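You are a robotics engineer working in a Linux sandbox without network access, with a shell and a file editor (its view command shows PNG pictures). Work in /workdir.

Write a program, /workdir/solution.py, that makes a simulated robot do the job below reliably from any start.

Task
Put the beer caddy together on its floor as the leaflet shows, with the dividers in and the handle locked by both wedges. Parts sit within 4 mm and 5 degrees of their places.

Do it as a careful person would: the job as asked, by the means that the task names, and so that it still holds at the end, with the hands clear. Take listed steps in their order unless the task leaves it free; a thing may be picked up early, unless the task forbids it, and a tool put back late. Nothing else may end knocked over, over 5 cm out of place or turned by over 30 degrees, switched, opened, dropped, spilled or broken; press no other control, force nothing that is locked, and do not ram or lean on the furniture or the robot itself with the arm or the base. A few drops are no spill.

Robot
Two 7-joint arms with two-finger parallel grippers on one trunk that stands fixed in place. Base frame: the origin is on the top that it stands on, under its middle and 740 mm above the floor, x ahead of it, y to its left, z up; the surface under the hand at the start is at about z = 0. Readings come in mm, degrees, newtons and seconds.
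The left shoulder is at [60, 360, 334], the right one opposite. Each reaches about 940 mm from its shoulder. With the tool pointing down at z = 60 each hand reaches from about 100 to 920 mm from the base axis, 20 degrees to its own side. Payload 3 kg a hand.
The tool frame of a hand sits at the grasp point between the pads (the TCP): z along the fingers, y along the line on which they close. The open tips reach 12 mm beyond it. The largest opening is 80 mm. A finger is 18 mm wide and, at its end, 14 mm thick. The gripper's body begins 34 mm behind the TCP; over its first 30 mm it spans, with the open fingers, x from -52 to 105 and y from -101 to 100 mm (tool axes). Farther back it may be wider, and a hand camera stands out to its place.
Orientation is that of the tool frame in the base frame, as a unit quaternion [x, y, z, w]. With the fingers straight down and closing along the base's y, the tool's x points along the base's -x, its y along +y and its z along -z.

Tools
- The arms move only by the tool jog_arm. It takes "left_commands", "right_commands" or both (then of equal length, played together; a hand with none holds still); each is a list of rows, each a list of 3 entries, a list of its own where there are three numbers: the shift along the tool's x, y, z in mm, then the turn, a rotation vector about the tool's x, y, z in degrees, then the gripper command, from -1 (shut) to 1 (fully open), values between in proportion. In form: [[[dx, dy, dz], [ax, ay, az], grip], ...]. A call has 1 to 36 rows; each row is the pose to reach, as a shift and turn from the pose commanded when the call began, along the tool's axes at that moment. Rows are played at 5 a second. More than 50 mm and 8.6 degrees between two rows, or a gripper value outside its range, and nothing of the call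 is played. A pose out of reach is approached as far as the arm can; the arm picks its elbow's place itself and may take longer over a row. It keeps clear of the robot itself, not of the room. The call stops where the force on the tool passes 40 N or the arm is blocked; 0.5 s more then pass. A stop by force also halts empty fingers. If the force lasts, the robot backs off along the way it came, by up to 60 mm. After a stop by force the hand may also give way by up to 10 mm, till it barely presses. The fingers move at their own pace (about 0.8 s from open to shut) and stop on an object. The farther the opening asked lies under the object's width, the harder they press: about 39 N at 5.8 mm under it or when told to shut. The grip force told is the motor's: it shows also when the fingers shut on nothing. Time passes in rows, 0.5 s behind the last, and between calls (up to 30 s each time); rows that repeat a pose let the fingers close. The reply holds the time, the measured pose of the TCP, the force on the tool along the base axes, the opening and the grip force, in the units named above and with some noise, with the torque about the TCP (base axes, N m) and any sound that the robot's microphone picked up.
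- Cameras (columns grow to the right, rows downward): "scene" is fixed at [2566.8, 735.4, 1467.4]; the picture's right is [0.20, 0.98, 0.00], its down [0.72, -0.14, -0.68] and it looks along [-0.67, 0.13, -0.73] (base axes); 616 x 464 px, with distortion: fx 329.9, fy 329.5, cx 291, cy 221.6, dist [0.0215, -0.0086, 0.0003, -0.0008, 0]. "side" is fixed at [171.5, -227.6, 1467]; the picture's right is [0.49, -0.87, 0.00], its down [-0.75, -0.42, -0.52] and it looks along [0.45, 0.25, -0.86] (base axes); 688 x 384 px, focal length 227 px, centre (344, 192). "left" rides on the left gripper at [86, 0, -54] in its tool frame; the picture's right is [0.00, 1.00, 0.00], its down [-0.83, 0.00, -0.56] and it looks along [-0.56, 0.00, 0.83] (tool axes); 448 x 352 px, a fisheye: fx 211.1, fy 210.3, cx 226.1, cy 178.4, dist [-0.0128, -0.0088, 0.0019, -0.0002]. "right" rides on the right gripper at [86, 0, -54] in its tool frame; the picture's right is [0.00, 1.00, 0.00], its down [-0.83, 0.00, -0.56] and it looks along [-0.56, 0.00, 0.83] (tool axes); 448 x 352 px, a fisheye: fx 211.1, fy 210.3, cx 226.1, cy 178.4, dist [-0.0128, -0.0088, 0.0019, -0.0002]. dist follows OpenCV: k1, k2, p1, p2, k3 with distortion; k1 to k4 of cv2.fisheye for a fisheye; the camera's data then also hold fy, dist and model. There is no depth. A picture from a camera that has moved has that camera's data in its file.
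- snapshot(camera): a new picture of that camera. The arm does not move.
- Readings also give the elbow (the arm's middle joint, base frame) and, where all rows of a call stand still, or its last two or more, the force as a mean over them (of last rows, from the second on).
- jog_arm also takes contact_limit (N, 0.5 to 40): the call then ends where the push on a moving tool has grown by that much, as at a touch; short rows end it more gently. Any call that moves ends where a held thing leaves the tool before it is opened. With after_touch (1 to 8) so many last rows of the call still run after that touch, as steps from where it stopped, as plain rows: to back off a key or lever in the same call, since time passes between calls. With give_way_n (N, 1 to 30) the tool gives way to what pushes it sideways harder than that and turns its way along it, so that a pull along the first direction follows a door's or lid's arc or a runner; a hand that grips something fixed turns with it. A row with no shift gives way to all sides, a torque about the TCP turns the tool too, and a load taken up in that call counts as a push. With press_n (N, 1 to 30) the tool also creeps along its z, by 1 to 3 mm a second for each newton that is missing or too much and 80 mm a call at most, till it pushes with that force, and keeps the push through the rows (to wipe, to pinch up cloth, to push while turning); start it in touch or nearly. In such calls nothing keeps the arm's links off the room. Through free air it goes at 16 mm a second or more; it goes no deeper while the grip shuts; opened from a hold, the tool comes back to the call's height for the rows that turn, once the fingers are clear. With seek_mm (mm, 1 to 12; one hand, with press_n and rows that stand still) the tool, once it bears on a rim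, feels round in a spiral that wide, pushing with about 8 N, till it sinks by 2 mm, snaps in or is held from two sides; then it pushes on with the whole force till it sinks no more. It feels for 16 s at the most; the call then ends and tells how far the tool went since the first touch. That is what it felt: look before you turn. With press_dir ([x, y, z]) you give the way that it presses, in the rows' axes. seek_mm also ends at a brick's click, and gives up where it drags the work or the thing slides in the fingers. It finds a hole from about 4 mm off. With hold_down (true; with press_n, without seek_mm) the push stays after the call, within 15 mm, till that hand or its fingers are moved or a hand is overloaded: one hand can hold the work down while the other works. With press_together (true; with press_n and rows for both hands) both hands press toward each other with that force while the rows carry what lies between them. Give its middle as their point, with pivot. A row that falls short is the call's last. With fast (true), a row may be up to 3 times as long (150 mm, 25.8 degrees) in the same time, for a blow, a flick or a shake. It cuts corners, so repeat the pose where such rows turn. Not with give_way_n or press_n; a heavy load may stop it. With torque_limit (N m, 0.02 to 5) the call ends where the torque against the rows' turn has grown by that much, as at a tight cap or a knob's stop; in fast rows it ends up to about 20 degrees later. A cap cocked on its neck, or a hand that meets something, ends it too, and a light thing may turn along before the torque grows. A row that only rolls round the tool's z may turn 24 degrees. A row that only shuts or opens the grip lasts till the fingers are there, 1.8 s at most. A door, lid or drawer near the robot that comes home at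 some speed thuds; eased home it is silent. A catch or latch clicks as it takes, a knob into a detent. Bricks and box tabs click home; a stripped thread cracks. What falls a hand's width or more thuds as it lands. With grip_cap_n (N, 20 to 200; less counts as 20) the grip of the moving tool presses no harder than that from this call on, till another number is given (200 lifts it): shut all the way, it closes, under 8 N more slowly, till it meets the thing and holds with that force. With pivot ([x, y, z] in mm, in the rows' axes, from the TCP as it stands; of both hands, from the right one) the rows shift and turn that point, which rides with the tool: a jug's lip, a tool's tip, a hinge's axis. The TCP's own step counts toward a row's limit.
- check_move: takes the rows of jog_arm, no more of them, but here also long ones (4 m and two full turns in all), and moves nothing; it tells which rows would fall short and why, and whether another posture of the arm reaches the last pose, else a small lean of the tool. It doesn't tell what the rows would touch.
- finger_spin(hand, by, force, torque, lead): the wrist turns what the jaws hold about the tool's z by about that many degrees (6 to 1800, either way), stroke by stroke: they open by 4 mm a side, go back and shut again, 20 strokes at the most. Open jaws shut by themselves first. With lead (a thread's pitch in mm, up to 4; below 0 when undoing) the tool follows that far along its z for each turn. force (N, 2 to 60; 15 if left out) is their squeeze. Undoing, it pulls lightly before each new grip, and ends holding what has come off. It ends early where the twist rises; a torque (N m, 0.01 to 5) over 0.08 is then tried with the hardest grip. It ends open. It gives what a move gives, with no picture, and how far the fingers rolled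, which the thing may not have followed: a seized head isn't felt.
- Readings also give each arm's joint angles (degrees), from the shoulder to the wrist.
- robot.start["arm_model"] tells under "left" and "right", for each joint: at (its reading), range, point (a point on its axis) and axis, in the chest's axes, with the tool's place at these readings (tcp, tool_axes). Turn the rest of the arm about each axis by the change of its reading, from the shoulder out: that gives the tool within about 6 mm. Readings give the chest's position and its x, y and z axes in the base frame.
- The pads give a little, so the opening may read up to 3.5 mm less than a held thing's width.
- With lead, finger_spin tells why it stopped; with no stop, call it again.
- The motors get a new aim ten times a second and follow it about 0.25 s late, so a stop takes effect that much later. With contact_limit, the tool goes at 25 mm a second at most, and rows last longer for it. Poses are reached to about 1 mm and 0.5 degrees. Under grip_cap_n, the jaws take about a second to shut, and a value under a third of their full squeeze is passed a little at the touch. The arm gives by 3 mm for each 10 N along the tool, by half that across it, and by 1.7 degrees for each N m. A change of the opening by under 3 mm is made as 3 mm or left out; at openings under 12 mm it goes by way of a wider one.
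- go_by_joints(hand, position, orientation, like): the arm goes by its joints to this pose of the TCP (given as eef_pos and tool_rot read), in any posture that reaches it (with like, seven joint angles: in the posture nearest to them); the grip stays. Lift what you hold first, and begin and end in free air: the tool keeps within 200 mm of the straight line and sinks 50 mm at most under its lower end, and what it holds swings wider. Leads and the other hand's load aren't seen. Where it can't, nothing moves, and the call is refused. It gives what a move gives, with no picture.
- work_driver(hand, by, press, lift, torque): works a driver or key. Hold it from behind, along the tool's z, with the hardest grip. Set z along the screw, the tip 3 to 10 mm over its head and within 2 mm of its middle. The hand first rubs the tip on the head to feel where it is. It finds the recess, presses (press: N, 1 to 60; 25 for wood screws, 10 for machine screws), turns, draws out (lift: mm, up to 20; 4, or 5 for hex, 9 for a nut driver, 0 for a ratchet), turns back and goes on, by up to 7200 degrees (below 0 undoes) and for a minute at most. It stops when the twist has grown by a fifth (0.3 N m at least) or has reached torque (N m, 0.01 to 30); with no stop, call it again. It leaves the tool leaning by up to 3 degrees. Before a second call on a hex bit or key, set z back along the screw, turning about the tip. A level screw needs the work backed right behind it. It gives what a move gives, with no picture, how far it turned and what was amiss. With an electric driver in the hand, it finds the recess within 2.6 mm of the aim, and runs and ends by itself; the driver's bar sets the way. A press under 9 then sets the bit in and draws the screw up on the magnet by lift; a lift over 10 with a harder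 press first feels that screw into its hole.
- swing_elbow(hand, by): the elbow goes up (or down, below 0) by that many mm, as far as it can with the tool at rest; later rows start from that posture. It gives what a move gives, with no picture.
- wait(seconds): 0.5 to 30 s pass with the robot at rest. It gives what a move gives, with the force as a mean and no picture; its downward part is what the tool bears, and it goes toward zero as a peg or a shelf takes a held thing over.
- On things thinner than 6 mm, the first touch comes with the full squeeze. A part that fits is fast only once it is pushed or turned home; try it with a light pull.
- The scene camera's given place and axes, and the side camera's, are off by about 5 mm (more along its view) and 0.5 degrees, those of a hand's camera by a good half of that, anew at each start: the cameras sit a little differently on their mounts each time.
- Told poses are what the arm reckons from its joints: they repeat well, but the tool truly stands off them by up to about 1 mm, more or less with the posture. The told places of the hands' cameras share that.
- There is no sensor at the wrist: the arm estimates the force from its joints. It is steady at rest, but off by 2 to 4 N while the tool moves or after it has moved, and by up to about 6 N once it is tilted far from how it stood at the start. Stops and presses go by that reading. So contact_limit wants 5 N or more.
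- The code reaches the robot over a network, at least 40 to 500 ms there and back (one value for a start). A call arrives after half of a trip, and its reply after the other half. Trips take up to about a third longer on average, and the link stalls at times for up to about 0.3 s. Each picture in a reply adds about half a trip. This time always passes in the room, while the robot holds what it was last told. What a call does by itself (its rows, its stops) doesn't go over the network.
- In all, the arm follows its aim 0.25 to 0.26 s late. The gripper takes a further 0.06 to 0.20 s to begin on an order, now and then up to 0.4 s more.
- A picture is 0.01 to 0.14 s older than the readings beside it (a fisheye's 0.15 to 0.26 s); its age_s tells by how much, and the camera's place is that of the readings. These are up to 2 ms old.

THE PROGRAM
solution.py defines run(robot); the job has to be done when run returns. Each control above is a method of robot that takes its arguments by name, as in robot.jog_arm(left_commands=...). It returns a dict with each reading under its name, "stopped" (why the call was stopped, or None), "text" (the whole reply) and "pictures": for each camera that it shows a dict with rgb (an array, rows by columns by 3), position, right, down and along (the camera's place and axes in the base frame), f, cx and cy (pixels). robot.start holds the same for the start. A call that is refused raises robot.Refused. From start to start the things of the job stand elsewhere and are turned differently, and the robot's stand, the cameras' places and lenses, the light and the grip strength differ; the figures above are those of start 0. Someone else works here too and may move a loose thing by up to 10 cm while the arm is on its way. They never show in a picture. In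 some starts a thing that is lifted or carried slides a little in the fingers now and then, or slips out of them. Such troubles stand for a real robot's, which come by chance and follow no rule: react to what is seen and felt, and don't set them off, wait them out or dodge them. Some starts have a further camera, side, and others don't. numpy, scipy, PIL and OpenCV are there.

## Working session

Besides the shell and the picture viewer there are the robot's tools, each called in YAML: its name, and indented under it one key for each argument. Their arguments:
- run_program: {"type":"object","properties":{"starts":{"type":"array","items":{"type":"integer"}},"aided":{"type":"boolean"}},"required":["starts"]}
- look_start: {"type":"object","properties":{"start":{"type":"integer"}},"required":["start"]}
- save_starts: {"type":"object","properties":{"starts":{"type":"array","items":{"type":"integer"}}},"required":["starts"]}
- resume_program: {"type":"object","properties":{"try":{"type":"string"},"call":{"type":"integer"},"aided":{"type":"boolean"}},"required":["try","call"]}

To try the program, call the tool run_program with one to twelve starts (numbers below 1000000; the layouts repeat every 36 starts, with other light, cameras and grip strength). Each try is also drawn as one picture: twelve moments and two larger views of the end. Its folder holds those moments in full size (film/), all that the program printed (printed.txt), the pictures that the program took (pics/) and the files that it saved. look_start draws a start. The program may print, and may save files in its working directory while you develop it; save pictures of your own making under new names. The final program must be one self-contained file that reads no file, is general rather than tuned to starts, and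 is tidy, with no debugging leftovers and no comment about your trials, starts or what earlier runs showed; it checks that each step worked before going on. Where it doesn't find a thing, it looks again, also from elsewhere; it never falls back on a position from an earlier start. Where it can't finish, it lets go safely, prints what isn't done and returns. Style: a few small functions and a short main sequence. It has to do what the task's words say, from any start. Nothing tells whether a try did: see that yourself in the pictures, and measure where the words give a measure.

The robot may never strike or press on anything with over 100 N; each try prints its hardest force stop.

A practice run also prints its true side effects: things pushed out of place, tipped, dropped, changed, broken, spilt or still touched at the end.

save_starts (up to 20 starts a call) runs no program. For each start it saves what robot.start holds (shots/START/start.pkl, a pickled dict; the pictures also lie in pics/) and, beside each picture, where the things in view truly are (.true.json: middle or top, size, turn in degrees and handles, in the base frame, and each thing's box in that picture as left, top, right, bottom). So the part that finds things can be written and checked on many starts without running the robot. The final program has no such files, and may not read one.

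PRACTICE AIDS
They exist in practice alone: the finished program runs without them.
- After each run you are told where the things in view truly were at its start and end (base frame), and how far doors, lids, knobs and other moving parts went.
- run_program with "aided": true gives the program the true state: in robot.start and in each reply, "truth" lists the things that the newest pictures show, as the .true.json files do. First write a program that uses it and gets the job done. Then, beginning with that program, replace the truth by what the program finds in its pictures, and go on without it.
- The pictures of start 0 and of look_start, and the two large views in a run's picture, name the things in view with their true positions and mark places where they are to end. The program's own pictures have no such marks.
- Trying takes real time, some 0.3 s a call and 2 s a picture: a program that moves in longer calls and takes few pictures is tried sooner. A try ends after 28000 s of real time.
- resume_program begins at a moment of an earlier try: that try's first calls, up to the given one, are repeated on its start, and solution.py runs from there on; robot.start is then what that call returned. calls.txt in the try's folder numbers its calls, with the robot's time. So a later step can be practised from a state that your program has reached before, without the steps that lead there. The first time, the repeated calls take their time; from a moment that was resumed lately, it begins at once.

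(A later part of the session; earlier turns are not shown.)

```bash
cd /workdir; cat src/c_vision.py
```

```text
# ---------------------------------------------------------------- pictures

class Mount:
    """How a hand camera sits off its told place."""

    def __init__(self):
        self.pose = np.eye(4)


class View:
    """A fisheye picture, with the hands as they stood when it was taken."""
    STEP = 0.25

    def __init__(self, picture, mount, hands):
        axes = Rotation.from_matrix(np.array([picture[key] for key in ("right", "down", "along")]).T)
        self.pose, self.mount = rigid(axes.as_matrix(), picture["position"]), mount
        self.told = self.pose
        self.hands = [body for body in hands if body.distance(self.pose[:3, 3]) > 8]
        self.focal, self.centre = np.array([picture["f"], picture["fy"]]), np.array([picture["cx"], picture["cy"]])
        self.bend = np.r_[1, picture["dist"]][::-1]
        self.image = (picture["rgb"].astype(np.float32) / 255) ** 2

    @property
    def camera(self):
        return self.pose @ self.mount.pose

    def project(self, points):
        local = (points - self.camera[:3, 3]) @ self.camera[:3, :3]
        off = np.hypot(local[..., :1], local[..., 1:2]) + 1e-9
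        angle = np.minimum(np.arctan2(off, local[..., 2:]), 1.5)
        return self.centre + self.focal * local[..., :2] * (angle * np.polyval(self.bend, angle ** 2) / off)

    def shows(self, pixels):
        size = np.array(self.image.shape[1::-1])
        return ((pixels > 4) & (pixels < size - 5)).all(-1) & (norm(pixels - size / 2) < size[0] / 2 - 12)

    def sees(self, points, others):
        seen = self.shows(self.project(points))
        for body, margin in [(body, 1.5) for body in self.hands] + [(body, -0.2) for body in others]:
            seen[seen] = ~body.hides(self.camera[:3, 3], points[seen], margin)
        return seen

    def edges(self, body, scene):
        """The numbers of the body's edge points that are in sight."""
        shape, eye = body.shape, self.camera[:3, 3]
        points = placed(body.pose, shape.points)
        sight = unit(eye - points)
        face, side = ((turned(body.pose, normals) * sight).sum(1) for normals in (shape.face, shape.side))
        pixels, across = self.crossings(points, turned(body.pose, shape.along))
        width = np.abs(((self.project(placed(body.pose, shape.points + shape.across)) - pixels) * across).sum(1))
        seen = (np.maximum(face, side) > 0) & ((np.minimum(face, side) < 0) | (width > 3) | (width == 0))
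        seen &= (np.hypot(face, side) > 0.3) & above_rack(points)
        lifted = points + 0.6 * turned(body.pose, shape.face + shape.side)
        seen[seen] = self.sees(lifted[seen], {*scene, body})
        return np.flatnonzero(seen)

    def crossings(self, points, along):
        """The pixels of edge points, and the directions across the edges there."""
        pixels = self.project(points)
        return pixels, unit(self.project(points + 0.1 * along) - pixels)[..., ::-1] * (1, -1)

    def measure(self, body, index, reach):
        """Edge points, how moving them moves their pixels, how far off the picture's edges lie and how sharp they are."""
        points = placed(body.pose, body.shape.points[index])
        pixels, across = self.crossings(points, turned(body.pose, body.shape.along[index]))
        steps = np.arange(-2 * reach - 2, 2 * reach + 2.01, self.STEP)
        line = pixels[:, None] + steps[:, None] * across[:, None]
        strips = [(line + k * across[:, None, ::-1] * (1, -1)).astype(np.float32) for k in (-1.5, -0.5, 0.5, 1.5)]
        profile = np.mean([cv2.remap(self.image, strip, None, cv2.INTER_LINEAR) for strip in strips], 0)
        slope = norm(gaussian_filter1d(profile, 0.6 / self.STEP, axis=1, order=1, mode="nearest")) / self.STEP
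        level = np.sqrt(gaussian_filter1d(norm(profile), 1 / self.STEP, axis=1, mode="nearest") + 1e-3)
        sharp = slope / (2 * level * (level + 0.25))
        before, here, after = slope[:, :-2], slope[:, 1:-1], slope[:, 2:]
        merit = ((here > before) & (here >= after)) * sharp[:, 1:-1] / (1 + (steps[1:-1] / reach) ** 2) ** 2
        best = np.arange(len(points)), merit.argmax(1)
        fraction = (after - before)[best] / (2 * np.maximum((2 * here - before - after)[best], 1e-6))
        rates = np.stack([((self.project(points + 0.1 * axis) - pixels) * across).sum(1) for axis in np.eye(3)], 1) / 0.1
        return points, rates, steps[1:-1][best[1]] + fraction.clip(-1, 1) * self.STEP, sharp[:, 1:-1][best]

    @cached_property
    def covered(self):
        """The pixels that show a hand or nothing."""
        mask = (~self.shows(np.mgrid[:self.image.shape[1], :self.image.shape[0]].T)).astype(np.uint8, order="C")
        for pixels in (self.project(body.skin) for body in self.hands):
            if self.shows(pixels).any():
                cv2.fillConvexPoly(mask, cv2.convexHull(pixels[self.shows(pixels)].astype(np.int32)), 1)
        return cv2.dilate(mask, np.ones((5, 5))) > 0

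    @cached_property
    def off_wood(self):
        """Per pixel: the angle to the nearest colour of any wood, and of dark red wood."""
        red, green, blue = np.moveaxis(np.log(cv2.GaussianBlur(self.image, (0, 0), 0.8) + 0.004) / 2, -1, 0)
        grey = ~self.covered & (red - blue <= np.percentile((red - blue)[~self.covered], 15))
        ruddy, yellow = (tint - np.median(tint[grey]) for tint in (red - green, green - blue))
        warm = (ruddy + yellow > 0.2 - 0.1 * np.exp(2 * red)) & (ruddy > 0)
        masks = (warm | (red > -0.05), warm & (ruddy > 0.1 + 0.45 * yellow))
        return [cv2.distanceTransform(cv2.medianBlur(np.uint8(~mask), 3), cv2.DIST_L2, 3) / self.focal[0] for mask in masks]

    @cached_property
    def grain(self):
        """Per pixel: how clear an edge runs there and its doubled direction, as a complex number."""
        colour = np.log(cv2.GaussianBlur(self.image, (0, 0), 0.8) + 0.02) / 2
        slope = np.gradient(colour, axis=1) + 1j * np.gradient(colour, axis=0)
        tensor = gaussian_filter((slope ** 2).mean(2), 1.2)
        return tensor / np.sqrt(np.abs(tensor) * (np.abs(tensor) + 0.07 ** 2) + 1e-12) * ~self.covered

    def at(self, layer, pixels):
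        column, row = np.moveaxis(np.clip(pixels + 0.5, 0, np.array(layer.shape[1::-1]) - 1).astype(int), -1, 0)
        return layer[row, column]


def above_rack(points):
    """Which of a part's points are too high to be hidden by a rack on the table."""
    heights = points[:, 2]
    return (heights > min(heights.max() / 2, 33)) | (heights.min() > 10)


def thinned(items, count):
    return items[np.random.default_rng(0).permutation(len(items))[:count]]


def leverage(pose, points, rates):
    """How the pixels move with a shift and turn of the pose that carries the points."""
    return np.c_[rates @ pose[:3, :3], np.radians(np.cross(points - pose[:3, 3], rates)) @ pose[:3, :3]]


def fit(views, bodies, scene, loose, reaches=(3, 2, 1.5, 1, 1)):
    """Shifts the loose bodies, views and mounts, each within its six spreads, till the outlines match the pictures."""
    sights = [(view, body, index) for view, body in product(views, bodies) if len(index := view.edges(body, scene))]
    first, spread = np.array([thing.pose for thing in loose]), np.concatenate(list(loose.values()))
    columns = {thing: slice(6 * k, 6 * k + 6) for k, thing in enumerate(loose)}
    for reach in reaches if sights else ():
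        rows = []
        for view, body, index in sights:
            points, rates, offsets, sharp = view.measure(body, index, reach)
            block = np.zeros((len(index), len(spread)))
            for thing, pose, sign in ((body, body.pose, 1), (view, view.pose, -1), (view.mount, view.camera, -1)):
                if thing in loose:
                    block[:, columns[thing]] = sign * leverage(pose, points, rates)
            rows.append((block, offsets, np.clip(sharp / 0.12, 0, 1) ** 2 / 0.3))
        block, offsets, trust = (np.concatenate(part) for part in zip(*rows))
        moved, step = to_step(first, np.array([thing.pose for thing in loose])).ravel(), np.zeros(len(spread))
        for scale in (reach, 0.6 * reach, 0.4 * reach, 0.4 * reach):
            weighted = block.T * trust / (1 + ((offsets - block @ step) / scale) ** 2) ** 1.5
            step = np.linalg.solve(weighted @ block + np.diag(spread ** -2.0), weighted @ offsets - moved / spread ** 2)
        for thing in loose:
            thing.pose = thing.pose @ from_step(step[columns[thing]])


def support(body, views, scene):
    """The share of the body's outline that the pictures bear out."""
    hits = [(np.abs(offsets) < 0.8) & (sharp > 0.035) for view in views if len(index := view.edges(body, scene))
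            for _, _, offsets, sharp in [view.measure(body, index, 1)]]
    return sum(hit.sum() for hit in hits) / (sum(map(len, hits)) + 6)


def likeness(shape, poses, views, index):
    """For many poses: how well the edge points of these numbers fall on edges of the pictures."""
    points = placed(poses, shape.points[index])
    total, count = np.zeros(len(poses)), np.full(len(poses), len(index) / 2)
    for view in views:
        face, side = ((turned(poses, normals[index]) * (view.camera[:3, 3] - points)).sum(2) > 0
                      for normals in (shape.face, shape.side))
        pixels, across = view.crossings(points, turned(poses, shape.along[index]))
        seen = (face != side) & ~view.at(view.covered, pixels)
        total += (seen * (view.at(view.grain, pixels) * (across @ (1, -1j)) ** 2).real.clip(0) ** 2).sum(1)
        count += seen.sum(1)
    return total / count


class Search:
    """Looks for parts that rest on the table, so far along x and y from a centre."""
    CELL = 4

    def __init__(self, views, centre, reach):
        steps = [np.arange(-half - 180, half + 181, self.CELL) for half in reach]
        grid = np.stack(np.meshgrid(*steps, [0], indexing="ij"), -1)[:, :, 0]
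        self.views, self.area, self.grid = views, (np.abs(grid[..., :2]) < reach).all(2), grid + (*centre[:2], 0)

    @cache
    def wood(self, level, dark):
        """For a layer of space: 1 where it looks like wood from all sides, -1 where it doesn't, 0 where unseen."""
        points, votes = self.grid + (0, 0, level * self.CELL), 0
        for view in self.views:
            pixels = view.project(points)
            near = [view.at(off, pixels) * norm(points - view.camera[:3, 3]) < self.CELL for off in view.off_wood]
            votes += np.select([near[dark], near[0]], [1, -1.2], -3.5) * ~view.at(view.covered, pixels)
        return np.sign(votes).astype(np.int8)

    def places(self, shape, stance):
        """Poses at which the shape covers only wood colour, with other colours nearby."""
        core, found, dark = placed(stance, shape.core), [], shape in (LONG, SHORT, WEDGE)
        core = thinned(core[above_rack(core)], 24)
        layer = self.wood(round(core[:, 2].min() / self.CELL), dark)
        near = [distance_transform_edt(layer != kind) * self.CELL < 20 + np.ptp(core[:, 0]) / 2 for kind in (1, -1)]
        spots = np.argwhere(self.area & near[0] & near[1])
        span = 180 if shape.alike(inv(stance) @ frame(rz=180) @ stance) else 360
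        for yaw in np.arange(0, span, min(15, 300 // norm(core[:, :2]).max() + 1)):
            left, unseen = spots, np.zeros(len(spots))
            for i, j, level in np.round(placed(frame(rz=yaw), core) / self.CELL).astype(int):
                unseen += np.array([1, 0, 9])[self.wood(level, dark)[left[:, 0] + i, left[:, 1] + j]]
                left, unseen = left[unseen < 9], unseen[unseen < 9]
            found += list(frame(*self.grid[tuple(left.T)].T, rz=yaw) @ stance) if len(left) else []
        return np.reshape(found, (-1, 4, 4))

    def find(self, shape, stances, scene, count):
        poses = ranked(shape, np.concatenate([self.places(shape, stance) for stance in stances]), self.views, 16)
        found = []
        while len(found) < count:
            for body in found[-1:] or scene:
                poses = poses[clear_of(body, shape, poses, 24 if shape is WEDGE else 8)]
            body = best_match(shape, poses[:600], self.views, scene + found, resting(shape), 180)
            if not body:
                break
            found.append(body)
        return found


def resting(shape):
    """How far a thing on the table may be off a pose that is nearly right."""
    return (5, 5, 3, 2, 1, 4) if shape in (LEAFLET, PANEL) else (5, 5, 1, 0.05, 0.05, 4)


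def clear_of(body, shape, poses, margin):
    """At which poses the shape does not share its room with the body."""
    return (body.distance(placed(poses, thinned(shape.core, 16))) < margin).sum(1) < 3


def ranked(shape, poses, views, count):
    """The poses, the likeliest first, judged by so many edge points."""
    if not len(poses):
        return poses
    index = thinned(np.flatnonzero(above_rack(placed(poses[0], shape.points))), count)
    scores = [likeness(shape, some, views, index) for some in np.array_split(poses, len(poses) // 1000 + 1)]
    return poses[np.argsort(-np.concatenate(scores))]


def best_match(shape, poses, views, scene, spread, flip=0):
    """The body that the pictures bear out best, fitted from the likeliest poses and their neighbours, or None."""
    def attempt(pose, reaches):
        body = Body(shape, pose)
        fit(views, [body], scene, {body: spread}, reaches)
        shares[body] = support(body, views, scene) * all(clear_of(other, shape, body.pose[None], 0) for other in scene)

    poses, shares = ranked(shape, poses, views, 80), {None: 0.5}
    while len(poses) and len(shares) < 6 and max(shares.values()) < 0.8:
        attempt(poses[0], (3, 2, 1.5, 1))
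        poses = poses[Body(shape, poses[0]).distance(placed(poses, thinned(shape.skin, 40))).max(1) > 7]
    if body := max(shares, key=shares.get):
        for change in frame(0, [4, -4, 0, 0, 0], [0, 0, 4, -4, 0], rz=[0, 0, 0, 0, flip]):
            attempt(body.pose @ change, (1.5, 1, 1))
    print(np.sort(list(shares.values())[1:])[::-1][:3].round(2).tolist(), end=' ')
    return max(shares, key=shares.get)
```

```bash
cd /workdir; cat src/d_arms.py src/e_plan.py
```

```text
# ---------------------------------------------------------------- arms

CAMERA_IN_TOOL = frame(86, 0, -54, ry=-34.2) @ frame(rz=90)
WIDE = 80
FAR = 50
MARGIN = 25
RIGHT_LIMIT = -535


def gaps(points, bodies, radii=0):
    """For each row of points or balls: its least distance from the bodies, up to FAR."""
    reach = FAR + np.max(radii)
    low, high, gap = points.min(1) - reach, points.max(1) + reach, np.full(len(points), float(FAR))
    for body in bodies:
        skin = body.skin
        near = ((low < skin.max(0)) & (high > skin.min(0))).all(1) & (gap > 0)
        gap[near] = np.minimum(gap[near], (body.distance(points[near]) - radii).min(1))
    return gap


def bounds(points, radii=0):
    """For each row of points or balls: its least distance from the table, the trunk and the limit on the right."""
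    x, y, z = np.moveaxis(points, -1, 0)
    shoulders = np.maximum(np.hypot(x - 60, np.abs(y) - 360) - 100, z - 450) + 1000 * np.any(radii)
    return (np.min([z, np.hypot(x, y) - 60, y - RIGHT_LIMIT, shoulders], 0) - radii).min(1)


def clearance(points, centres, radii, bodies):
    """For rows of points and balls: the least distance from the bodies and the bounds."""
    return np.min([bounds(points), bounds(centres, radii), gaps(points, bodies), gaps(centres, bodies, radii)], 0)


@cache
def hand_skin(opening):
    return np.concatenate([body.skin for body in hand_bodies(np.eye(4), opening)])


class Arm:
    """One arm: its readings, what it holds, and its moves."""

    def __init__(self, robot, side, scene):
        self.robot, self.side, self.scene, self.other = robot, side, scene, None
        self.chain, self.mount = Chain(robot.start, side), Mount()
        self.opening, self.load, self.grip = WIDE, None, None
        self.read(robot.start)
        self.aim = self.tool

    def read(self, reply):
        self.tool = rigid(Rotation.from_quat(reply[f"{self.side}_tool_rot"]).as_matrix(), reply[f"{self.side}_eef_pos"])
        self.joints = np.array(reply[f"{self.side}_joint angles"])
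        self.force = np.array(reply[f"{self.side}_contact_force"])
        self.width = reply[f"{self.side}_grip_width"]
        if self.load and self.width < 1:
            self.load = None
            raise Trouble("the part slipped out of the fingers")
        if self.load:
            self.load.pose = self.tool @ self.grip

    def hold(self, part):
        """From now on the part rides with the hand, as it lies now."""
        self.load, self.grip = part, inv(self.tool) @ part.pose

    def settle(self):
        """Waits till the pictures show the arms at rest."""
        reply = self.robot.wait(seconds=0.5)
        self.read(reply)
        self.other.read(reply)

    def look(self):
        picture = self.robot.snapshot(camera=self.side)["pictures"][self.side]
        return View(picture, self.mount, hand_bodies(self.tool, self.width) + hand_bodies(self.other.tool, self.other.width))

    def jog(self, tools, **options):
        """Plays tool poses as rows; False if the robot stopped on the way."""
        for rows in np.array_split(tools, len(tools) // 20 + 1):
            commands = [[step[:3], step[3:], 2 * self.opening / WIDE - 1] for step in to_step(self.aim, rows).tolist()]
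            reply = self.robot.jog_arm(**{f"{self.side}_commands": commands}, **options)
            way = np.concatenate([between(a, b, 0.1, 0.1) for a, b in zip([self.aim, *rows], rows)])
            off = norm(way[:, :3, 3] - reply[f"{self.side}_eef_pos"])
            self.aim = way[off.argmin() if reply["stopped"] or off[-1] > 10 else -1]
            self.read(reply)
            if off[-1] > 10 and not reply["stopped"] or reply["stopped"] and (not options or off.min() > 3):
                self.aim = self.tool
            if reply["stopped"] or off[-1] > 10:
                return False
        return True

    def move(self, *tools, stride=20, **options):
        """Goes straight from pose to pose, so many mm a row."""
        return self.jog(np.concatenate([between(a, b, stride, min(stride, 7)) for a, b in zip([self.aim, *tools], tools)]), **options)

    def fingers(self, opening):
        self.opening = opening
        if opening:
            self.load = None
        self.move(self.aim)

    def swing(self, joints):
        """Goes to a posture, all joints in step."""
        tools = self.chain.forward(np.linspace(self.joints, joints, 12)[1:])[0]
        try:
            reply = self.robot.go_by_joints(hand=self.side, position=tools[-1, :3, 3].tolist(), like=joints.tolist(),
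                                            orientation=Rotation.from_matrix(tools[-1, :3, :3]).as_quat().tolist())
            self.aim = tools[-1]
            self.read(reply)
        except self.robot.Refused:
            self.move(*tools, stride=40)
        finally:
            if max(apart(self.tool, tools[-1])) > 5:
                self.aim = self.tool
        if self.aim is self.tool:
            raise Trouble(f"the {self.side} arm was stopped on its way")

    def extent(self, joints):
        """For rows of joint angles: points on the hand and its load, and the centres and radii of the arm's balls."""
        skin = hand_skin(round(self.width))
        skin = np.r_[skin, placed(self.grip, self.load.shape.skin)] if self.load else skin
        return placed(self.chain.forward(joints)[0], skin), *self.chain.balls(joints)

    def elbow_room(self, joints, postures):
        """For rows of joint angles: the least distance from the other arm in any of its postures."""
        (points, centres, radii), (others, sizes) = self.extent(joints), self.other.chain.balls(postures)
        hands = [body for tool in self.other.chain.forward(postures)[0] for body in hand_bodies(tool, self.other.width)]
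        return np.min([gaps(points, hands), gaps(centres, hands, radii),
                       (cdist(points[:, ::4].reshape(-1, 3), others.reshape(-1, 3)).reshape(len(joints), -1, len(sizes)) - sizes).min((1, 2)),
                       ((norm(centres[:, :, None, None] - others) - sizes).min((2, 3)) - radii).min(1)], 0)

    def room(self, joints, avoid=()):
        """For rows of joint angles: the free space round the arm; the other one counts as it stands and in these postures."""
        return np.minimum(clearance(*self.extent(joints), [body for body in self.scene if body is not self.load]),
                          self.elbow_room(joints, np.array([self.other.joints, *avoid])))

    def route(self, goal, margin=MARGIN):
        """The quickest clear chain of postures that ends in the goal, or None."""
        ends = np.array([self.joints, goal])
        tight = self.room(ends)
        if tight[1] <= 0:
            return None

        def clear(a, b):
            way = np.linspace(a, b, int(np.abs(a - b) @ SWEEP / 20) + 2)
            wanted = np.minimum(tight - 0.2 * np.abs(tight) - 2 + np.abs(way[:, None] - ends) @ SWEEP / 60, margin).min(1)
            return (self.room(way[::5]) >= wanted[::5]).all() and (self.room(way) >= wanted).all()

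        if clear(*ends):
            return ends[1:]
        nodes = self.stations(ends)
        nodes = np.r_[ends, nodes[self.room(nodes) > margin]]
        times, checked = np.abs(nodes[:, None] - nodes).max(2) + 30, set()
        for _ in range(300):
            before, path = dijkstra(times, indices=1, return_predecessors=True)[1], [0]
            while before[path[-1]] >= 0:
                path.append(before[path[-1]])
            legs = [leg for leg in zip(path, path[1:]) if leg not in checked]
            if not path[1:]:
                break
            if not legs:
                return nodes[path[1:]]
            checked.add(legs[0])
            if not clear(*nodes[list(legs[0])]):
                times[legs[0]] = times[legs[0][::-1]] = 0
        return self.route(goal, 10) if margin > 10 else None

    def stations(self, ends):
        """Postures round the way between two: with the hand higher up, drawn back or anyhow."""
        way = np.linspace(*ends, 5).repeat(7, 0)
        tools = self.chain.forward(way)[0]
        back, near, up = np.tile([(120, 0, 0), (0, 0, 70), (0, 0, 160), (0, 0, 300), (0, 100, 100), (150, 80, 150), (0, 220, 200)], (5, 1)).T
        tools[:, :3, 3] += near[:, None] * unit((self.chain.shoulder - tools[:, :3, 3]) * (1, 1, 0))
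        found = self.chain.solve(frame(z=up) @ tools @ frame(z=-back), way)[0]
        found = np.r_[found, np.random.default_rng(0).normal(found.repeat(2, 0), 15)]
        return found[self.chain.spare(found).min(1) > 4]

    def travel(self, goal, then=()):
        """Goes to a posture; the other arm first makes way if it is near that one or those that are to follow."""
        postures = np.array([goal, *then])
        crowded = self.elbow_room(postures, self.other.joints[None]).min() < MARGIN
        route = None if crowded and not self.other.load else self.route(goal)
        if route is None and not self.other.load:
            self.other.park(postures)
            route = self.route(goal)
        if route is None:
            raise Trouble(f"there is no clear way for the {self.side} arm")
        for joints in route:
            self.swing(joints)

    def reach(self, tools, costs, avoid=()):
        """Travels to the best of the tool poses that leaves room, also for these postures of the other arm."""
        index, joints = self.chain.postures(tools)
        costs = costs[index] + self.chain.strain(joints) + np.abs(joints - self.joints).max(1, initial=0) / 300
        roomy = (goal for goal in joints[np.argsort(costs)] if self.room(goal[None], avoid=avoid)[0] > MARGIN)
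        for route in map(self.route, islice(roomy, 3)):
            if route is not None:
                for posture in route:
                    self.swing(posture)
                return
        raise Trouble(f"the {self.side} arm cannot get there")

    def park(self, avoid=()):
        x, y, _ = self.chain.shoulder
        ahead, height, yaw = np.array(list(product((220, 290, 360), (470, 560, 650), range(0, 360, 30)))).T
        self.reach(frame(x + ahead, y + 20, height, rx=180, rz=yaw), np.abs(ahead - 290) / 100 + height / 200, avoid)

    def face(self, pose, target, distance, side, slant, lowest=0, avoid=()):
        """Turns the camera on a target in the pose's axes, as nearly as it can from that side and slant from the vertical."""
        scale, turn, lean = np.array(list(product((0.85, 1, 1.2, 1.5), range(-180, 180, 20), range(-30, 16, 15)))).T
        tools = pose @ frame(*target, rx=180, rz=side + turn) @ frame(ry=-slant - lean) @ frame(z=-distance * scale, rz=90)
        tools = tools @ inv(CAMERA_IN_TOOL)
        high = placed(tools, hand_skin(WIDE))[..., 2].min(1) > lowest
        self.reach(tools[high], ((4 * np.log(scale)) ** 2 + (turn / 30) ** 2 + (lean / 14) ** 2)[high], avoid)


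# ---------------------------------------------------------------- grasps

def grasps(places, tilts, rolls=(0,), turn=0):
    """Tool poses on a part and their costs, from places (x, z, cost) and tilts in and out of the part's plane."""
    rows = [(*place, *rest) for place, *rest in product(places, tilts, rolls, (0, 180))]
    x, z, cost, tilt, roll, side = np.array(rows).T
    poses = frame(x, 0, z, rx=roll, rz=turn) @ frame(ry=tilt) @ frame(rx=180, rz=side)
    return poses, cost + (tilt / 40) ** 2 + np.abs(roll) / 3


def both(*values):
    return [sign * value for value in values for sign in ((1, -1) if value else (1,))]


GRASPS = {
    PANEL: grasps([(8, 128, 0)], both(0, 10, 20, 30, 38)),
    SLAT: grasps([(x, 6, abs(x) / 60) for x in both(0, 29)] + [(x, 12, 1) for x in both(96)],
                 both(0, 8, 16, 25, 35, 45), both(0, 8, 16)),
    LONG: grasps([(x, z, abs(x) / 60 + z / 8 - 4) for x in both(0, 18, 52, 85) for z in (38, 43)], both(0, 8, 16, 25)),
    SHORT: grasps([(x, 36, 0) for x in both(55)], both(0, 10, 20, 28, 34, 40), both(0, 6, 12, 18, 23, 28, 33)),
    HANDLE: grasps([(x, z, z / 4) for x in both(129) for z in (5, 8)], both(0, 15, 25, 35, 45)),
    WEDGE: grasps([(0, 26, 0)], both(0, 4, 8, 12, 16, 19, 22, 26), turn=90),
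}
PRESSES = {
    SHORT: grasps([(x, 62, abs(x) / 10) for x in both(0, 12)], both(0, 10), both(0, 8, 16), turn=90),
    WEDGE: grasps([(3, 49, 0)], both(0, 10), both(0, 8), turn=90),
    LONG: grasps([(0, 65, 0)], both(0, 10)),
    SLAT: grasps([(0, 31, 0)], both(0, 10, 16)),
    PANEL: grasps([(2, 159, 0)], both(0, 10)),
}
WIDTH = {PANEL: 12, SLAT: 9, LONG: 5, SHORT: 5, HANDLE: 20, WEDGE: 21}
GAPE = {PANEL: 50, SLAT: 22, LONG: 24, SHORT: 34, HANDLE: 32, WEDGE: 34}
BACK = frame(z=-60)
LIFT = frame(z=50)
Hold = namedtuple("Hold", "cost arm part pose grasp joints")


def square(grasps):
    return np.abs(grasps[:, :3, 1]).max(1) > 0.9999


def squared(grasp):
    """The grasp once the pads have turned the part flat between them."""
    closing = grasp[:3, 1]
    return rigid(Rotation.align_vectors([np.round(closing)], [closing])[0].as_matrix() @ grasp[:3, :3], grasp[:3, 3])


def holds(arm, part, pose, way=None, choice=None, shut=False):
    """The grasps, best first, with which the arm can lift the part from the pose or bring it there along a way."""
    poses, costs = choice or GRASPS[part.shape]
    if way is None:
        tools = np.stack([pose @ poses @ BACK, pose @ poses, LIFT @ pose @ poses], 1)
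    else:
        tools = np.stack([pose @ frame(*np.multiply(way, share)) @ poses for share in (1, 0.5, 0)], 1)
        costs = np.where(square(poses) | bool(choice), costs, np.inf)
    skin = hand_skin(0 if shut else GAPE[part.shape])
    bodies = [body for body in arm.scene if body is not part]
    points = placed(pose @ poses, skin)
    free = np.isfinite(costs) & (gaps(points, bodies + [Body(part.shape, pose)]) > 0.5) & (bounds(points) > 1)
    index, joints = arm.chain.postures(tools[free, 0], (0, -20, 20, -45, 45))
    index, chain = np.flatnonzero(free)[index], joints[:, None]
    for k in (1, 2):
        joints, solved = arm.chain.solve(tools[index, k], chain[:, -1])
        index, chain = index[solved], np.concatenate([chain, joints[:, None]], 1)[solved]
    room = clearance(placed(tools[index].reshape(-1, 4, 4), skin), *arm.chain.balls(chain.reshape(-1, 7)), bodies)
    room = room.reshape(-1, 3).min(1)
    costs = costs[index] + arm.chain.strain(chain.reshape(-1, 7)).reshape(-1, 3).max(1) + 12 / room.clip(0.1)
    best = {}
    for k in np.argsort(costs):
        if room[k] > 2:
            best.setdefault(index[k], Hold(costs[k], arm, part, pose, poses[index[k]], chain[k]))
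    return list(best.values())


def side_by_side(shape, grasp, others):
    """Which of the other grasps leave room beside a hand that holds the part with the first one."""
    hand = hand_bodies(grasp, GAPE[shape]) + [Body(WRIST, grasp)]
    return gaps(placed(others, np.r_[hand_skin(GAPE[shape]), WRIST.skin]), hand) > 8


def next_grasps(arm, grasp, puts):
    """What the other hand is to grip next, None for nothing, so that this grasp leads to one of the puts; cheapest first."""
    found = []
    for put in puts[:16]:
        shape = put.part.shape
        wanted = shape.twins @ put.grasp
        if put.arm is not arm:
            found += [(put.cost + 2, other) for other in wanted[side_by_side(shape, grasp, wanted)]]
        elif (np.add(*apart(grasp, wanted)) < 3).any():
            found.append((put.cost, None))
    for put in [] if found else puts[:3]:
        poses, costs = GRASPS[shape]
        poses = (shape.twins[:, None] @ poses[square(poses)]).reshape(-1, 4, 4)
        poses = thinned(poses, 60)
        poses = poses[side_by_side(shape, grasp, poses)]
        for wanted in shape.twins @ put.grasp:
            found += [(put.cost + 6, other) for other in poses[side_by_side(shape, wanted, poses)]]
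    return sorted(found, key=lambda choice: choice[0])


def meetings(giver, grasp, centre):
    """Postures of both arms, the best first, in which the other hand can go for the giver's load with that grasp."""
    taker = giver.other
    toward = np.sign(taker.chain.shoulder[1] - giver.chain.shoulder[1])
    heading, dip, spin = np.array(list(product((-50, -25, 0, 25), (0, 20, 40, 60), range(0, 360, 45)))).T
    parts = frame(rz=toward * (90 + heading)) @ frame(ry=90 + dip) @ frame(rz=spin) @ giver.grip
    parts[:, :3, 3] = centre
    givers, first = giver.chain.postures(parts @ inv(giver.grip))
    takers, second = taker.chain.postures(parts @ grasp)
    backed, solved = taker.chain.solve(parts[takers] @ grasp @ BACK, second)
    bodies = [body for body in giver.scene if body is not giver.load]
    solved &= clearance(*taker.extent(backed), bodies) > MARGIN
    costs = giver.chain.strain(first)[:, None] + taker.chain.strain(second) + taker.chain.strain(backed)
    pairs = np.argwhere((givers[:, None] == takers) & solved & (clearance(*giver.extent(first), bodies) > MARGIN)[:, None])
    for i, j in sorted(pairs, key=lambda pair: costs[tuple(pair)]):
        if taker.elbow_room(second[[j]], first[[i]])[0] > 8:
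            yield first[i], backed[j]
```

```bash
cd /workdir; cat src/f_job.py src/x_dev.py build.py
```

```text
# ---------------------------------------------------------------- the leaflet's steps

# goals: the part's pose on the caddy's floor, or equal ones; way: from where it comes in, in its own axes;
# stops: how far out on that way it is checked, the first just before it meets the caddy;
# watch: target, distance, side and slant for the other hand's camera, in the part's axes.
Step = namedtuple("Step", "name shape goals way stops watch")
STEPS = [
    *(Step("end panel", PANEL, [frame(108 * end, 0, 134, rz=90 * end)], (0, 0, 55), (20, 9, 0),
           ((0, 8, -84), 240, 90 - 45 * end, 50)) for end in (1, -1)),
    *(Step("slat", SLAT, [frame(0, 71.5 * side, z, rz=90 - 90 * side)], (0, 0, 245 - z), (192 - z, 155 - z, 138 - z, 0),
           ((0, 0, 120 - z), 280, -90, 52)) for z in (28, 66, 104) for side in (-1, 1)),
    Step("long divider", LONG, [frame(0, 0, 51)], (0, 0, 290), (10, 0), ((0, 0, 40), 280, -90, 40)),
    *(Step("short divider", SHORT, [frame(34 * end, 0, 54, rz=90 * end)], (0, 0, 150), (120, 92, 75, 34),
           ((0, 0, 86), 280, 0, 50)) for end in (1, -1)),
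    Step("handle", HANDLE, frame(0, 0, 243.2, rz=(0, 180)), (-280, 0, 0), (259, 246, 44, 30, 0), ((-114, 0, 0), 200, 240, 65)),
    *(Step("wedge", WEDGE, [frame(124.6 * end, 0, 256, rz=90 - 90 * end)], (0, 0, 75), (32, 22, 10),
           ((0, 0, 9), 190, 40 * end, 65)) for end in (-1, 1)),
]
KIT = {LEAFLET: 1, PANEL: 2, HANDLE: 1, SLAT: 6, LONG: 1, SHORT: 2, WEDGE: 2}
FROM_ABOVE = {"left": [((200, -40, 60), 430, 125, 35), ((-220, -40, 60), 450, 80, 35), ((-200, 0, 60), 430, 10, 25)],
              "right": [((-250, 0, 60), 420, 60, 15), ((220, -30, 60), 430, 200, 30), ((320, 0, 40), 390, 150, 22)]}
FROM_NEAR = {"left": [((x, -30, 0), 250, side, 30) for x, side in ((-60, 20), (0, 90), (60, 160))],
             "right": [((x, -30, 0), 250, side, 30) for x, side in ((0, 270), (60, 180), (-40, 90))]}
MOUNT_ERROR = (4, 4, 6, 0.6, 0.6, 0.6)
ARM_ERROR = (0.5, 0.5, 0.5, 0.1, 0.1, 0.1)
NUDGES = 0.5 * np.array([(0, 0, 0), (0, 0, 0), (0, 1, 0), (0, -1, 0), (1, 0, 1), (-1, 0, -1), (0, 2, 0), (0, -2, 0), (2, 0, 2), (-2, 0, -2)])
FAR_HOLE = ((102, 0, 0), 220, 300, 65)


def stances(shape):
    if shape is LEAFLET:
        return [frame(z=138, rx=30.2)]
    return [frame(z=shape.high[2] + (0 if shape in (FLOOR, HANDLE) else 3))]


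def best(holds_found):
    return sorted(holds_found, key=lambda hold: hold.cost)


class Job:
    """The two arms, and what they know of the table."""

    def __init__(self, robot):
        self.scene, self.built, self.homes, self.floor = [], [], {}, None
        self.left, self.right = self.arms = [Arm(robot, side, self.scene) for side in ("left", "right")]
        self.left.other, self.right.other = self.right, self.left

    def view(self, arm, target, distance, azimuth, slant, lowest=0):
        """A picture of a point that is given in the axes of the caddy's floor."""
        arm.face(self.floor.pose, target, distance, azimuth, slant, lowest)
        return self.look(arm)[0]

    def look(self, *arms):
        arms[0].settle()
        return [arm.look() for arm in arms]

    def find_floor(self):
        for arm in self.arms:
            arm.move(frame(z=max(450 - arm.aim[2, 3], 0)) @ arm.aim, stride=40)
        views = self.look(*self.arms)
        found = Search(views, (550, -50), (330, 450)).find(FLOOR, stances(FLOOR), [], 1)
        if not found:
            raise Trouble("the caddy's floor is not in sight")
        self.floor = found[0]
        self.floor.pose = self.floor.pose @ frame(rz=0 if self.floor.pose[0, 0] > 0 else 180)
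        self.scene.append(self.floor)
        self.built.append(self.floor)
        return views

    def calibrate(self, views):
        """Fits the cameras' mounts together with the parts."""
        bodies = [body for body in self.scene if body.shape is not LEAFLET]
        loose = {arm.mount: MOUNT_ERROR for arm in self.arms} | {body: resting(body.shape) for body in bodies}
        self.floor.pose = frame(*self.floor.place[:2], rz=to_step(np.eye(4), self.floor.pose)[5]) @ stances(FLOOR)[0]
        loose[self.floor] = (8, 8, 0.1, 0.02, 0.02, 2)
        fit(views, bodies, self.scene, loose, (5, 4, 3, 2, 1.5))
        fit(views, bodies, self.scene, loose | {view: ARM_ERROR for view in views}, (1.5, 1, 1))

    def search(self, views, shapes):
        """Adds to the scene what it still lacks of these shapes."""
        search = Search(views, self.floor.place + (10, -45, 0), (400, 260))
        for shape in shapes:
            lacking = KIT[shape] - sum(body.shape is shape for body in self.scene)
            self.scene += search.find(shape, stances(shape), self.scene, lacking) if lacking else []

    def tour(self, sights, lowest):
        views = []
        for arm in self.arms:
            views += [self.view(arm, *sight, lowest) for sight in sights[arm.side]]
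            arm.park()
        return views

    def survey(self):
        views = self.find_floor()
        self.right.park()
        for sights, lowest, shapes in ((FROM_ABOVE, 330, (LEAFLET, PANEL)), (FROM_NEAR, 130, KIT)):
            views += self.tour(sights, lowest)
            self.calibrate(views)
            self.search(views, shapes)
        self.calibrate(views)

    def puts(self, step, part, arms, choice=None):
        """The holds with which the arms can put the part in."""
        short = step.stops[-1] * unit(np.array(step.way))
        return best(hold._replace(pose=goal) for arm in arms for goal in self.floor.pose @ step.goals
                    for hold in holds(arm, part, goal @ frame(*short), step.way - short, choice))

    def choose(self, step):
        """The best hold for picking up a part for the step."""
        parts = [body for body in self.scene if body.shape is step.shape and body not in self.built]
        puts, plans = self.puts(step, Body(step.shape, None), self.arms), []
        for pick in best(hold for part in parts for arm in self.arms for hold in holds(arm, part, part.pose)):
            if not puts or plans and pick.cost + puts[0].cost > plans[0].cost:
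                break
            costs = [cost for cost, _ in next_grasps(pick.arm, squared(pick.grasp), puts)]
            plans = best(plans + [pick._replace(cost=pick.cost + min(costs, default=np.inf))])
        if not plans or plans[0].cost == np.inf:
            raise Trouble(f"no {step.name} can be gripped")
        return plans[0]

    def pick(self, hold):
        arm, part = hold.arm, hold.part
        arm.travel(hold.joints[0], hold.joints)
        views = self.look(arm)
        fit(views, [part], self.scene, {part: (3, 3, 0.5, 1, 0.3, 2)}, (5, 4, 3, 2, 1.5, 1))
        share = support(part, views, self.scene)
        print('pick', arm.side, part.place, 'support', round(share, 2), 'moved', to_step(hold.pose, part.pose))
        if share < 0.4:
            raise Trouble("the part is no longer where it was seen")
        arm.opening = GAPE[part.shape]
        arm.move(part.pose @ hold.grasp @ BACK)
        if not arm.move(part.pose @ hold.grasp, contact_limit=10):
            raise Trouble("the hand met something on its way to the part")
        self.grab(arm, part)
        arm.move(LIFT @ arm.aim, stride=6)
        arm.grip = inv(squared(hold.grasp))

    def grab(self, arm, part):
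        arm.fingers(0)
        print('width', arm.width, 'force', arm.force)
        if not 1 < arm.width < WIDTH[part.shape] + 8:
            raise Trouble("the fingers missed the part")
        arm.hold(part)

    def watch(self, arm):
        """Pictures from both hands, squared with the caddy; notes how its end panels lean."""
        views = self.look(arm, arm.other)
        for panel in (body for body in self.built if body.shape is PANEL):
            foot = self.homes[panel] @ frame(z=-127)
            for turns in (np.arange(-3.5, 3.6, 0.5), np.arange(-0.3, 0.31, 0.15)):
                leaning = [Body(PANEL, pose) for pose in foot @ frame(rx=turns) @ frame(z=127)]
                panel.pose = max(leaning, key=lambda body: support(body, views, set(self.scene) - {panel})).pose
                foot = panel.pose @ frame(z=-127)
        fit(views, self.built, self.scene, {view: ARM_ERROR for view in views}, (2, 1.5, 1))
        return views

    def measure(self, arm):
        """Finds out from both cameras how the load lies in the hand."""
        part, views = arm.load, self.watch(arm)
        expected = part.pose
        fit(views, [part], self.scene, {part: (1,) * 6}, (4, 3, 2, 1.5, 1))
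        share = support(part, views, self.scene)
        if share < 0.7:
            x, z, turn = np.reshape(np.meshgrid(*[np.arange(-18, 19, 3)] * 3), (3, -1))
            others = set(self.scene) - {part}
            slid = best_match(part.shape, arm.tool @ frame(x, 0, z, ry=turn) @ arm.grip, views, others, (1,) * 6)
            if slid and support(slid, views, others) > share + 0.12:
                part.pose = slid.pose
            elif share < 0.4:
                raise Trouble("the part in the hand is not to be made out")
        fit(views, self.built + [part], self.scene, {part: (1,) * 6} | {view: ARM_ERROR for view in views}, (1, 1))
        print('in hand', round(share, 2), to_step(expected, part.pose), 'lean', [to_step(self.homes[b], b.pose)[3].round(1).item() for b in self.built if b.shape is PANEL])
        arm.hold(part)

    def hand_over(self, giver, step):
        taker, part = giver.other, giver.load
        choices = next_grasps(giver, inv(giver.grip), self.puts(step, part, self.arms))
        centre = self.floor.place + (-60, 70, 430)
        for grasp, *postures in ((grasp, *pair) for _, grasp in choices if grasp is not None for pair in meetings(giver, grasp, centre)):
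            giver.travel(postures[0])
            taker.travel(postures[1])
            self.measure(giver)
            taker.opening = GAPE[part.shape] + 6
            taker.move(part.pose @ grasp @ BACK)
            if not taker.move(part.pose @ grasp, contact_limit=10):
                raise Trouble("the hands met")
            self.grab(taker, part)
            giver.fingers(GAPE[part.shape] + 6)
            giver.move(giver.aim @ BACK)
            giver.fingers(WIDE)
            giver.park()
            return taker
        raise Trouble("the part cannot be handed over")

    def out(self, part, goal, way):
        """How far the part still stands out of its place, along the way by which it comes in."""
        return ((placed(inv(goal) @ part.pose, part.shape.skin) - part.shape.skin) @ way).max()

    def sways(self, direction):
        """How far the end panels have given way in a direction, at the height of the handle."""
        return [(panel.pose - home)[:3] @ (0, 0, 109.5, 1) @ direction for panel, home in self.homes.items() if panel.shape is PANEL]

    def insert(self, put, step):
        arm, part, goal, way = put.arm, put.part, put.pose, unit(np.array(step.way))
        arm.grip = inv(put.grasp)
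        arm.travel(put.joints[0], put.joints)
        before, watched = norm(np.array(step.way)), None
        for stop in step.stops:
            watch = FAR_HOLE if part.shape is HANDLE and stop < 100 else step.watch
            if watch != watched:
                arm.other.face(goal, *watch, avoid=put.joints)
            if not watched:
                self.measure(arm)
            watched = watch
            for nudge in NUDGES:
                line = goal @ frame(*nudge * (1 - np.abs(way)))
                arm.move(line @ frame(*before * way) @ inv(arm.grip), stride=3)
                start = arm.aim
                free = arm.move(line @ frame(*(stop - 0.5) * way) @ inv(arm.grip), stride=max(2, (before - stop) / 10), contact_limit=8)
                pressed = arm.force
                self.measure(arm)
                out, sways = self.out(part, goal, way), self.sways(-turned(goal, way))
                print('stop', stop, 'nudge', nudge, 'free', free, pressed, 'out', out.round(1), 'sway', np.array(sways), 'pose', to_step(goal, part.pose))
                if part.shape is HANDLE and stop in (246, 30):
                    out += sways[int((goal[0, 0] > 0) == (stop > 100))] - 2
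                if out < stop + 2.5:
                    break
                arm.move(start, stride=5)
            else:
                raise Trouble(f"the {step.name} does not go in")
            before = stop
        arm.fingers(GAPE[part.shape])
        arm.move(arm.aim @ BACK if part.shape is HANDLE else arm.chain.forward(put.joints[:1])[0][0])
        self.check(arm, part, goal, way)
        if part.shape is WEDGE or part.shape is not HANDLE and self.out(part, goal, way) > 2:
            self.press(arm, part, goal)
            self.check(arm, part, goal, way)
        self.built.append(part)
        self.homes[part] = part.pose = goal
        arm.fingers(WIDE)

    def check(self, arm, part, goal, way):
        """Finds out where a part has come to rest on its way in."""
        views, others = self.watch(arm), set(self.scene) - {part}
        bodies = [Body(part.shape, goal @ frame(*out * way)) for out in np.arange(0, self.out(part, goal, way) + 3, 2)]
        part.pose = max(bodies, key=lambda body: support(body, views, others)).pose
        fit(views, [part], self.scene, {part: (1,) * 6}, (1.5, 1, 1))
        print('placed', to_step(goal, part.pose), round(support(part, views, self.scene), 2), np.array(self.sways((1, 0, 0))))

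    def press(self, arm, part, goal):
        """Pushes a part down with the tips of the shut fingers."""
        found = holds(arm, part, goal, (0, 0, 70), PRESSES[part.shape], shut=True)
        if not found:
            raise Trouble("there is no room to push the part home")
        arm.fingers(0)
        arm.travel(found[0].joints[0], found[0].joints)
        start = arm.aim
        arm.move(frame(z=part.place[2] - goal[2, 3]) @ goal @ found[0].grasp, contact_limit=10)
        arm.move(frame(z=-14) @ goal @ found[0].grasp, stride=2, contact_limit=14)
        print('pressed', arm.force, to_step(goal @ found[0].grasp, arm.tool))
        arm.move(start)

    def carry(self, arm, step):
        for _ in range(3):
            grips = step.shape.twins @ inv(arm.grip)
            puts = self.puts(step, arm.load, [arm], (grips, np.zeros(len(grips))))
            if puts:
                return self.insert(puts[0], step)
            arm = self.hand_over(arm, step)
        raise Trouble("no grip on the part lets it go in")

    def look_again(self):
        for arm in self.arms:
            arm.fingers(max(arm.opening, 25))
            arm.park()
            arm.fingers(WIDE)
        views = self.tour(FROM_ABOVE, 330)
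        for body in [body for body in self.scene if body not in self.built]:
            fit(views, [body], self.scene, {body: resting(body.shape)}, (2, 1))
            share = support(body, views, self.scene)
            print('again', body.place, round(share, 2))
            if share < 0.5 and body.shape is not WEDGE:
                self.scene.remove(body)
        self.search(views, KIT)

    def mount(self, step):
        for _ in range(3):
            try:
                hold = self.choose(step)
                self.pick(hold)
                return self.carry(hold.arm, step)
            except Trouble as trouble:
                print('TROUBLE', trouble)
                if any(arm.load for arm in self.arms):
                    raise
                self.look_again()
        raise Trouble("gave up")


import pickle, time, traceback, os
np.set_printoptions(suppress=True, precision=1, linewidth=200, floatmode='fixed')
SHAPES = dict(FLOOR=FLOOR, LEAFLET=LEAFLET, PANEL=PANEL, SLAT=SLAT, LONG=LONG, SHORT=SHORT, HANDLE=HANDLE, WEDGE=WEDGE)
NAME = {v: k for k, v in SHAPES.items()}
def state(job):
    return dict(scene=[(NAME[b.shape], b.pose, b in job.built) for b in job.scene], homes={job.scene.index(b): p for b, p in job.homes.items()},
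        arms={a.side: dict(mount=a.mount.pose, aim=a.aim, tool=a.tool, width=a.width, joints=a.joints, opening=a.opening, grip=a.grip, load=job.scene.index(a.load) if a.load in job.scene else None) for a in job.arms})
def restore(job, st):
    for n, p, built in st['scene']:
        b = Body(SHAPES[n], np.array(p)); job.scene.append(b)
        if built: job.built.append(b)
        if n == 'FLOOR': job.floor = b
    job.homes.update({job.scene[k]: p for k, p in st['homes'].items()})
    for a in job.arms:
        d = st['arms'][a.side]; a.mount.pose = np.array(d['mount']); a.opening = d['opening']; a.aim = np.array(d['aim'])
        if d['load'] is not None: a.load = job.scene[d['load']]; a.grip = np.array(d['grip'])
class Spy:
    def __init__(s, robot): s.robot = robot; s.start = robot.start; s.Refused = robot.Refused; s.log = []; s.job = None
    def __getattr__(s, name):
        def call(**kw):
            e = dict(name=name, kw=kw, state=state(s.job), where=[f.name for f in traceback.extract_stack()[-6:-1]]); s.log.append(e)
            try: r = getattr(s.robot, name)(**kw)
            except s.Refused as x: print('REFUSED', name, x); e['refused'] = str(x); raise
            e['reply'] = r; s.clock = r.get('clock', getattr(s, '__dict__').get('clock'))
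            extra = [l for l in r['text'].split('\n') if l and not l.startswith(('left', 'right', 'chest', 'clock', 'hardest', 'stops so'))] if name != 'snapshot' else []
            if extra: print('  #%d' % len(s.log), ' '.join(extra)[:230])
            return r
        return call
def run(robot):
    spy = Spy(robot); job = spy.job = Job(spy); marks = {}
    try:
        if RESUME: restore(job, pickle.loads(RESUME))
        else:
            job.survey(); print('\nFOUND', [(NAME[b.shape], *b.place.round(1).tolist()) for b in job.scene])
        for k, step in list(enumerate(STEPS))[FIRST:LAST]:
            if k in SKIP.get(round(robot.start['left_eef_pos'][0]), ()): continue
            print(f'== step {k} {step.name} call {len(spy.log)} clock {spy.__dict__.get("clock")} cpu {time.process_time():.0f}'); marks[k] = (len(spy.log), state(job))
            job.mount(step)
        marks[LAST] = (len(spy.log), state(job))
    except Exception:
        print(traceback.format_exc()[-700:])
    pickle.dump(dict(log=spy.log, marks=marks), open('log.pkl', 'wb'))
    print('cpu', round(time.process_time()), 'cores', os.cpu_count(), '\n' + '-' * 1024)
SKIP = {}
import sys,glob,pickle
first,last=int(sys.argv[1]),int(sys.argv[2]); res=None
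if len(sys.argv)>3:
    m=pickle.load(open(f'runs/{sys.argv[3]}/log.pkl','rb'))['marks'][first]; res=pickle.dumps(m[1]); print('resume at own call',m[0])
s=''.join(open(f).read() for f in sorted(glob.glob('src/[a-w]_*.py')))+open('src/x_dev.py').read()+f'FIRST,LAST,RESUME={first},{last},{res!r}\n'
compile(s,'solution.py','exec'); open('solution.py','w').write(s)
```

```bash
cd /workdir; python build.py 0 14; cat >> solution.py <<'EOF'
SKIP={557: range(2,8), 542: range(2,8), 617: range(8,14), 614: range(8,14)}
EOF
tail -3 solution.py
```

```text
SKIP = {}
FIRST,LAST,RESUME=0,14,None
SKIP={557: range(2,8), 542: range(2,8), 617: range(8,14), 614: range(8,14)}
```

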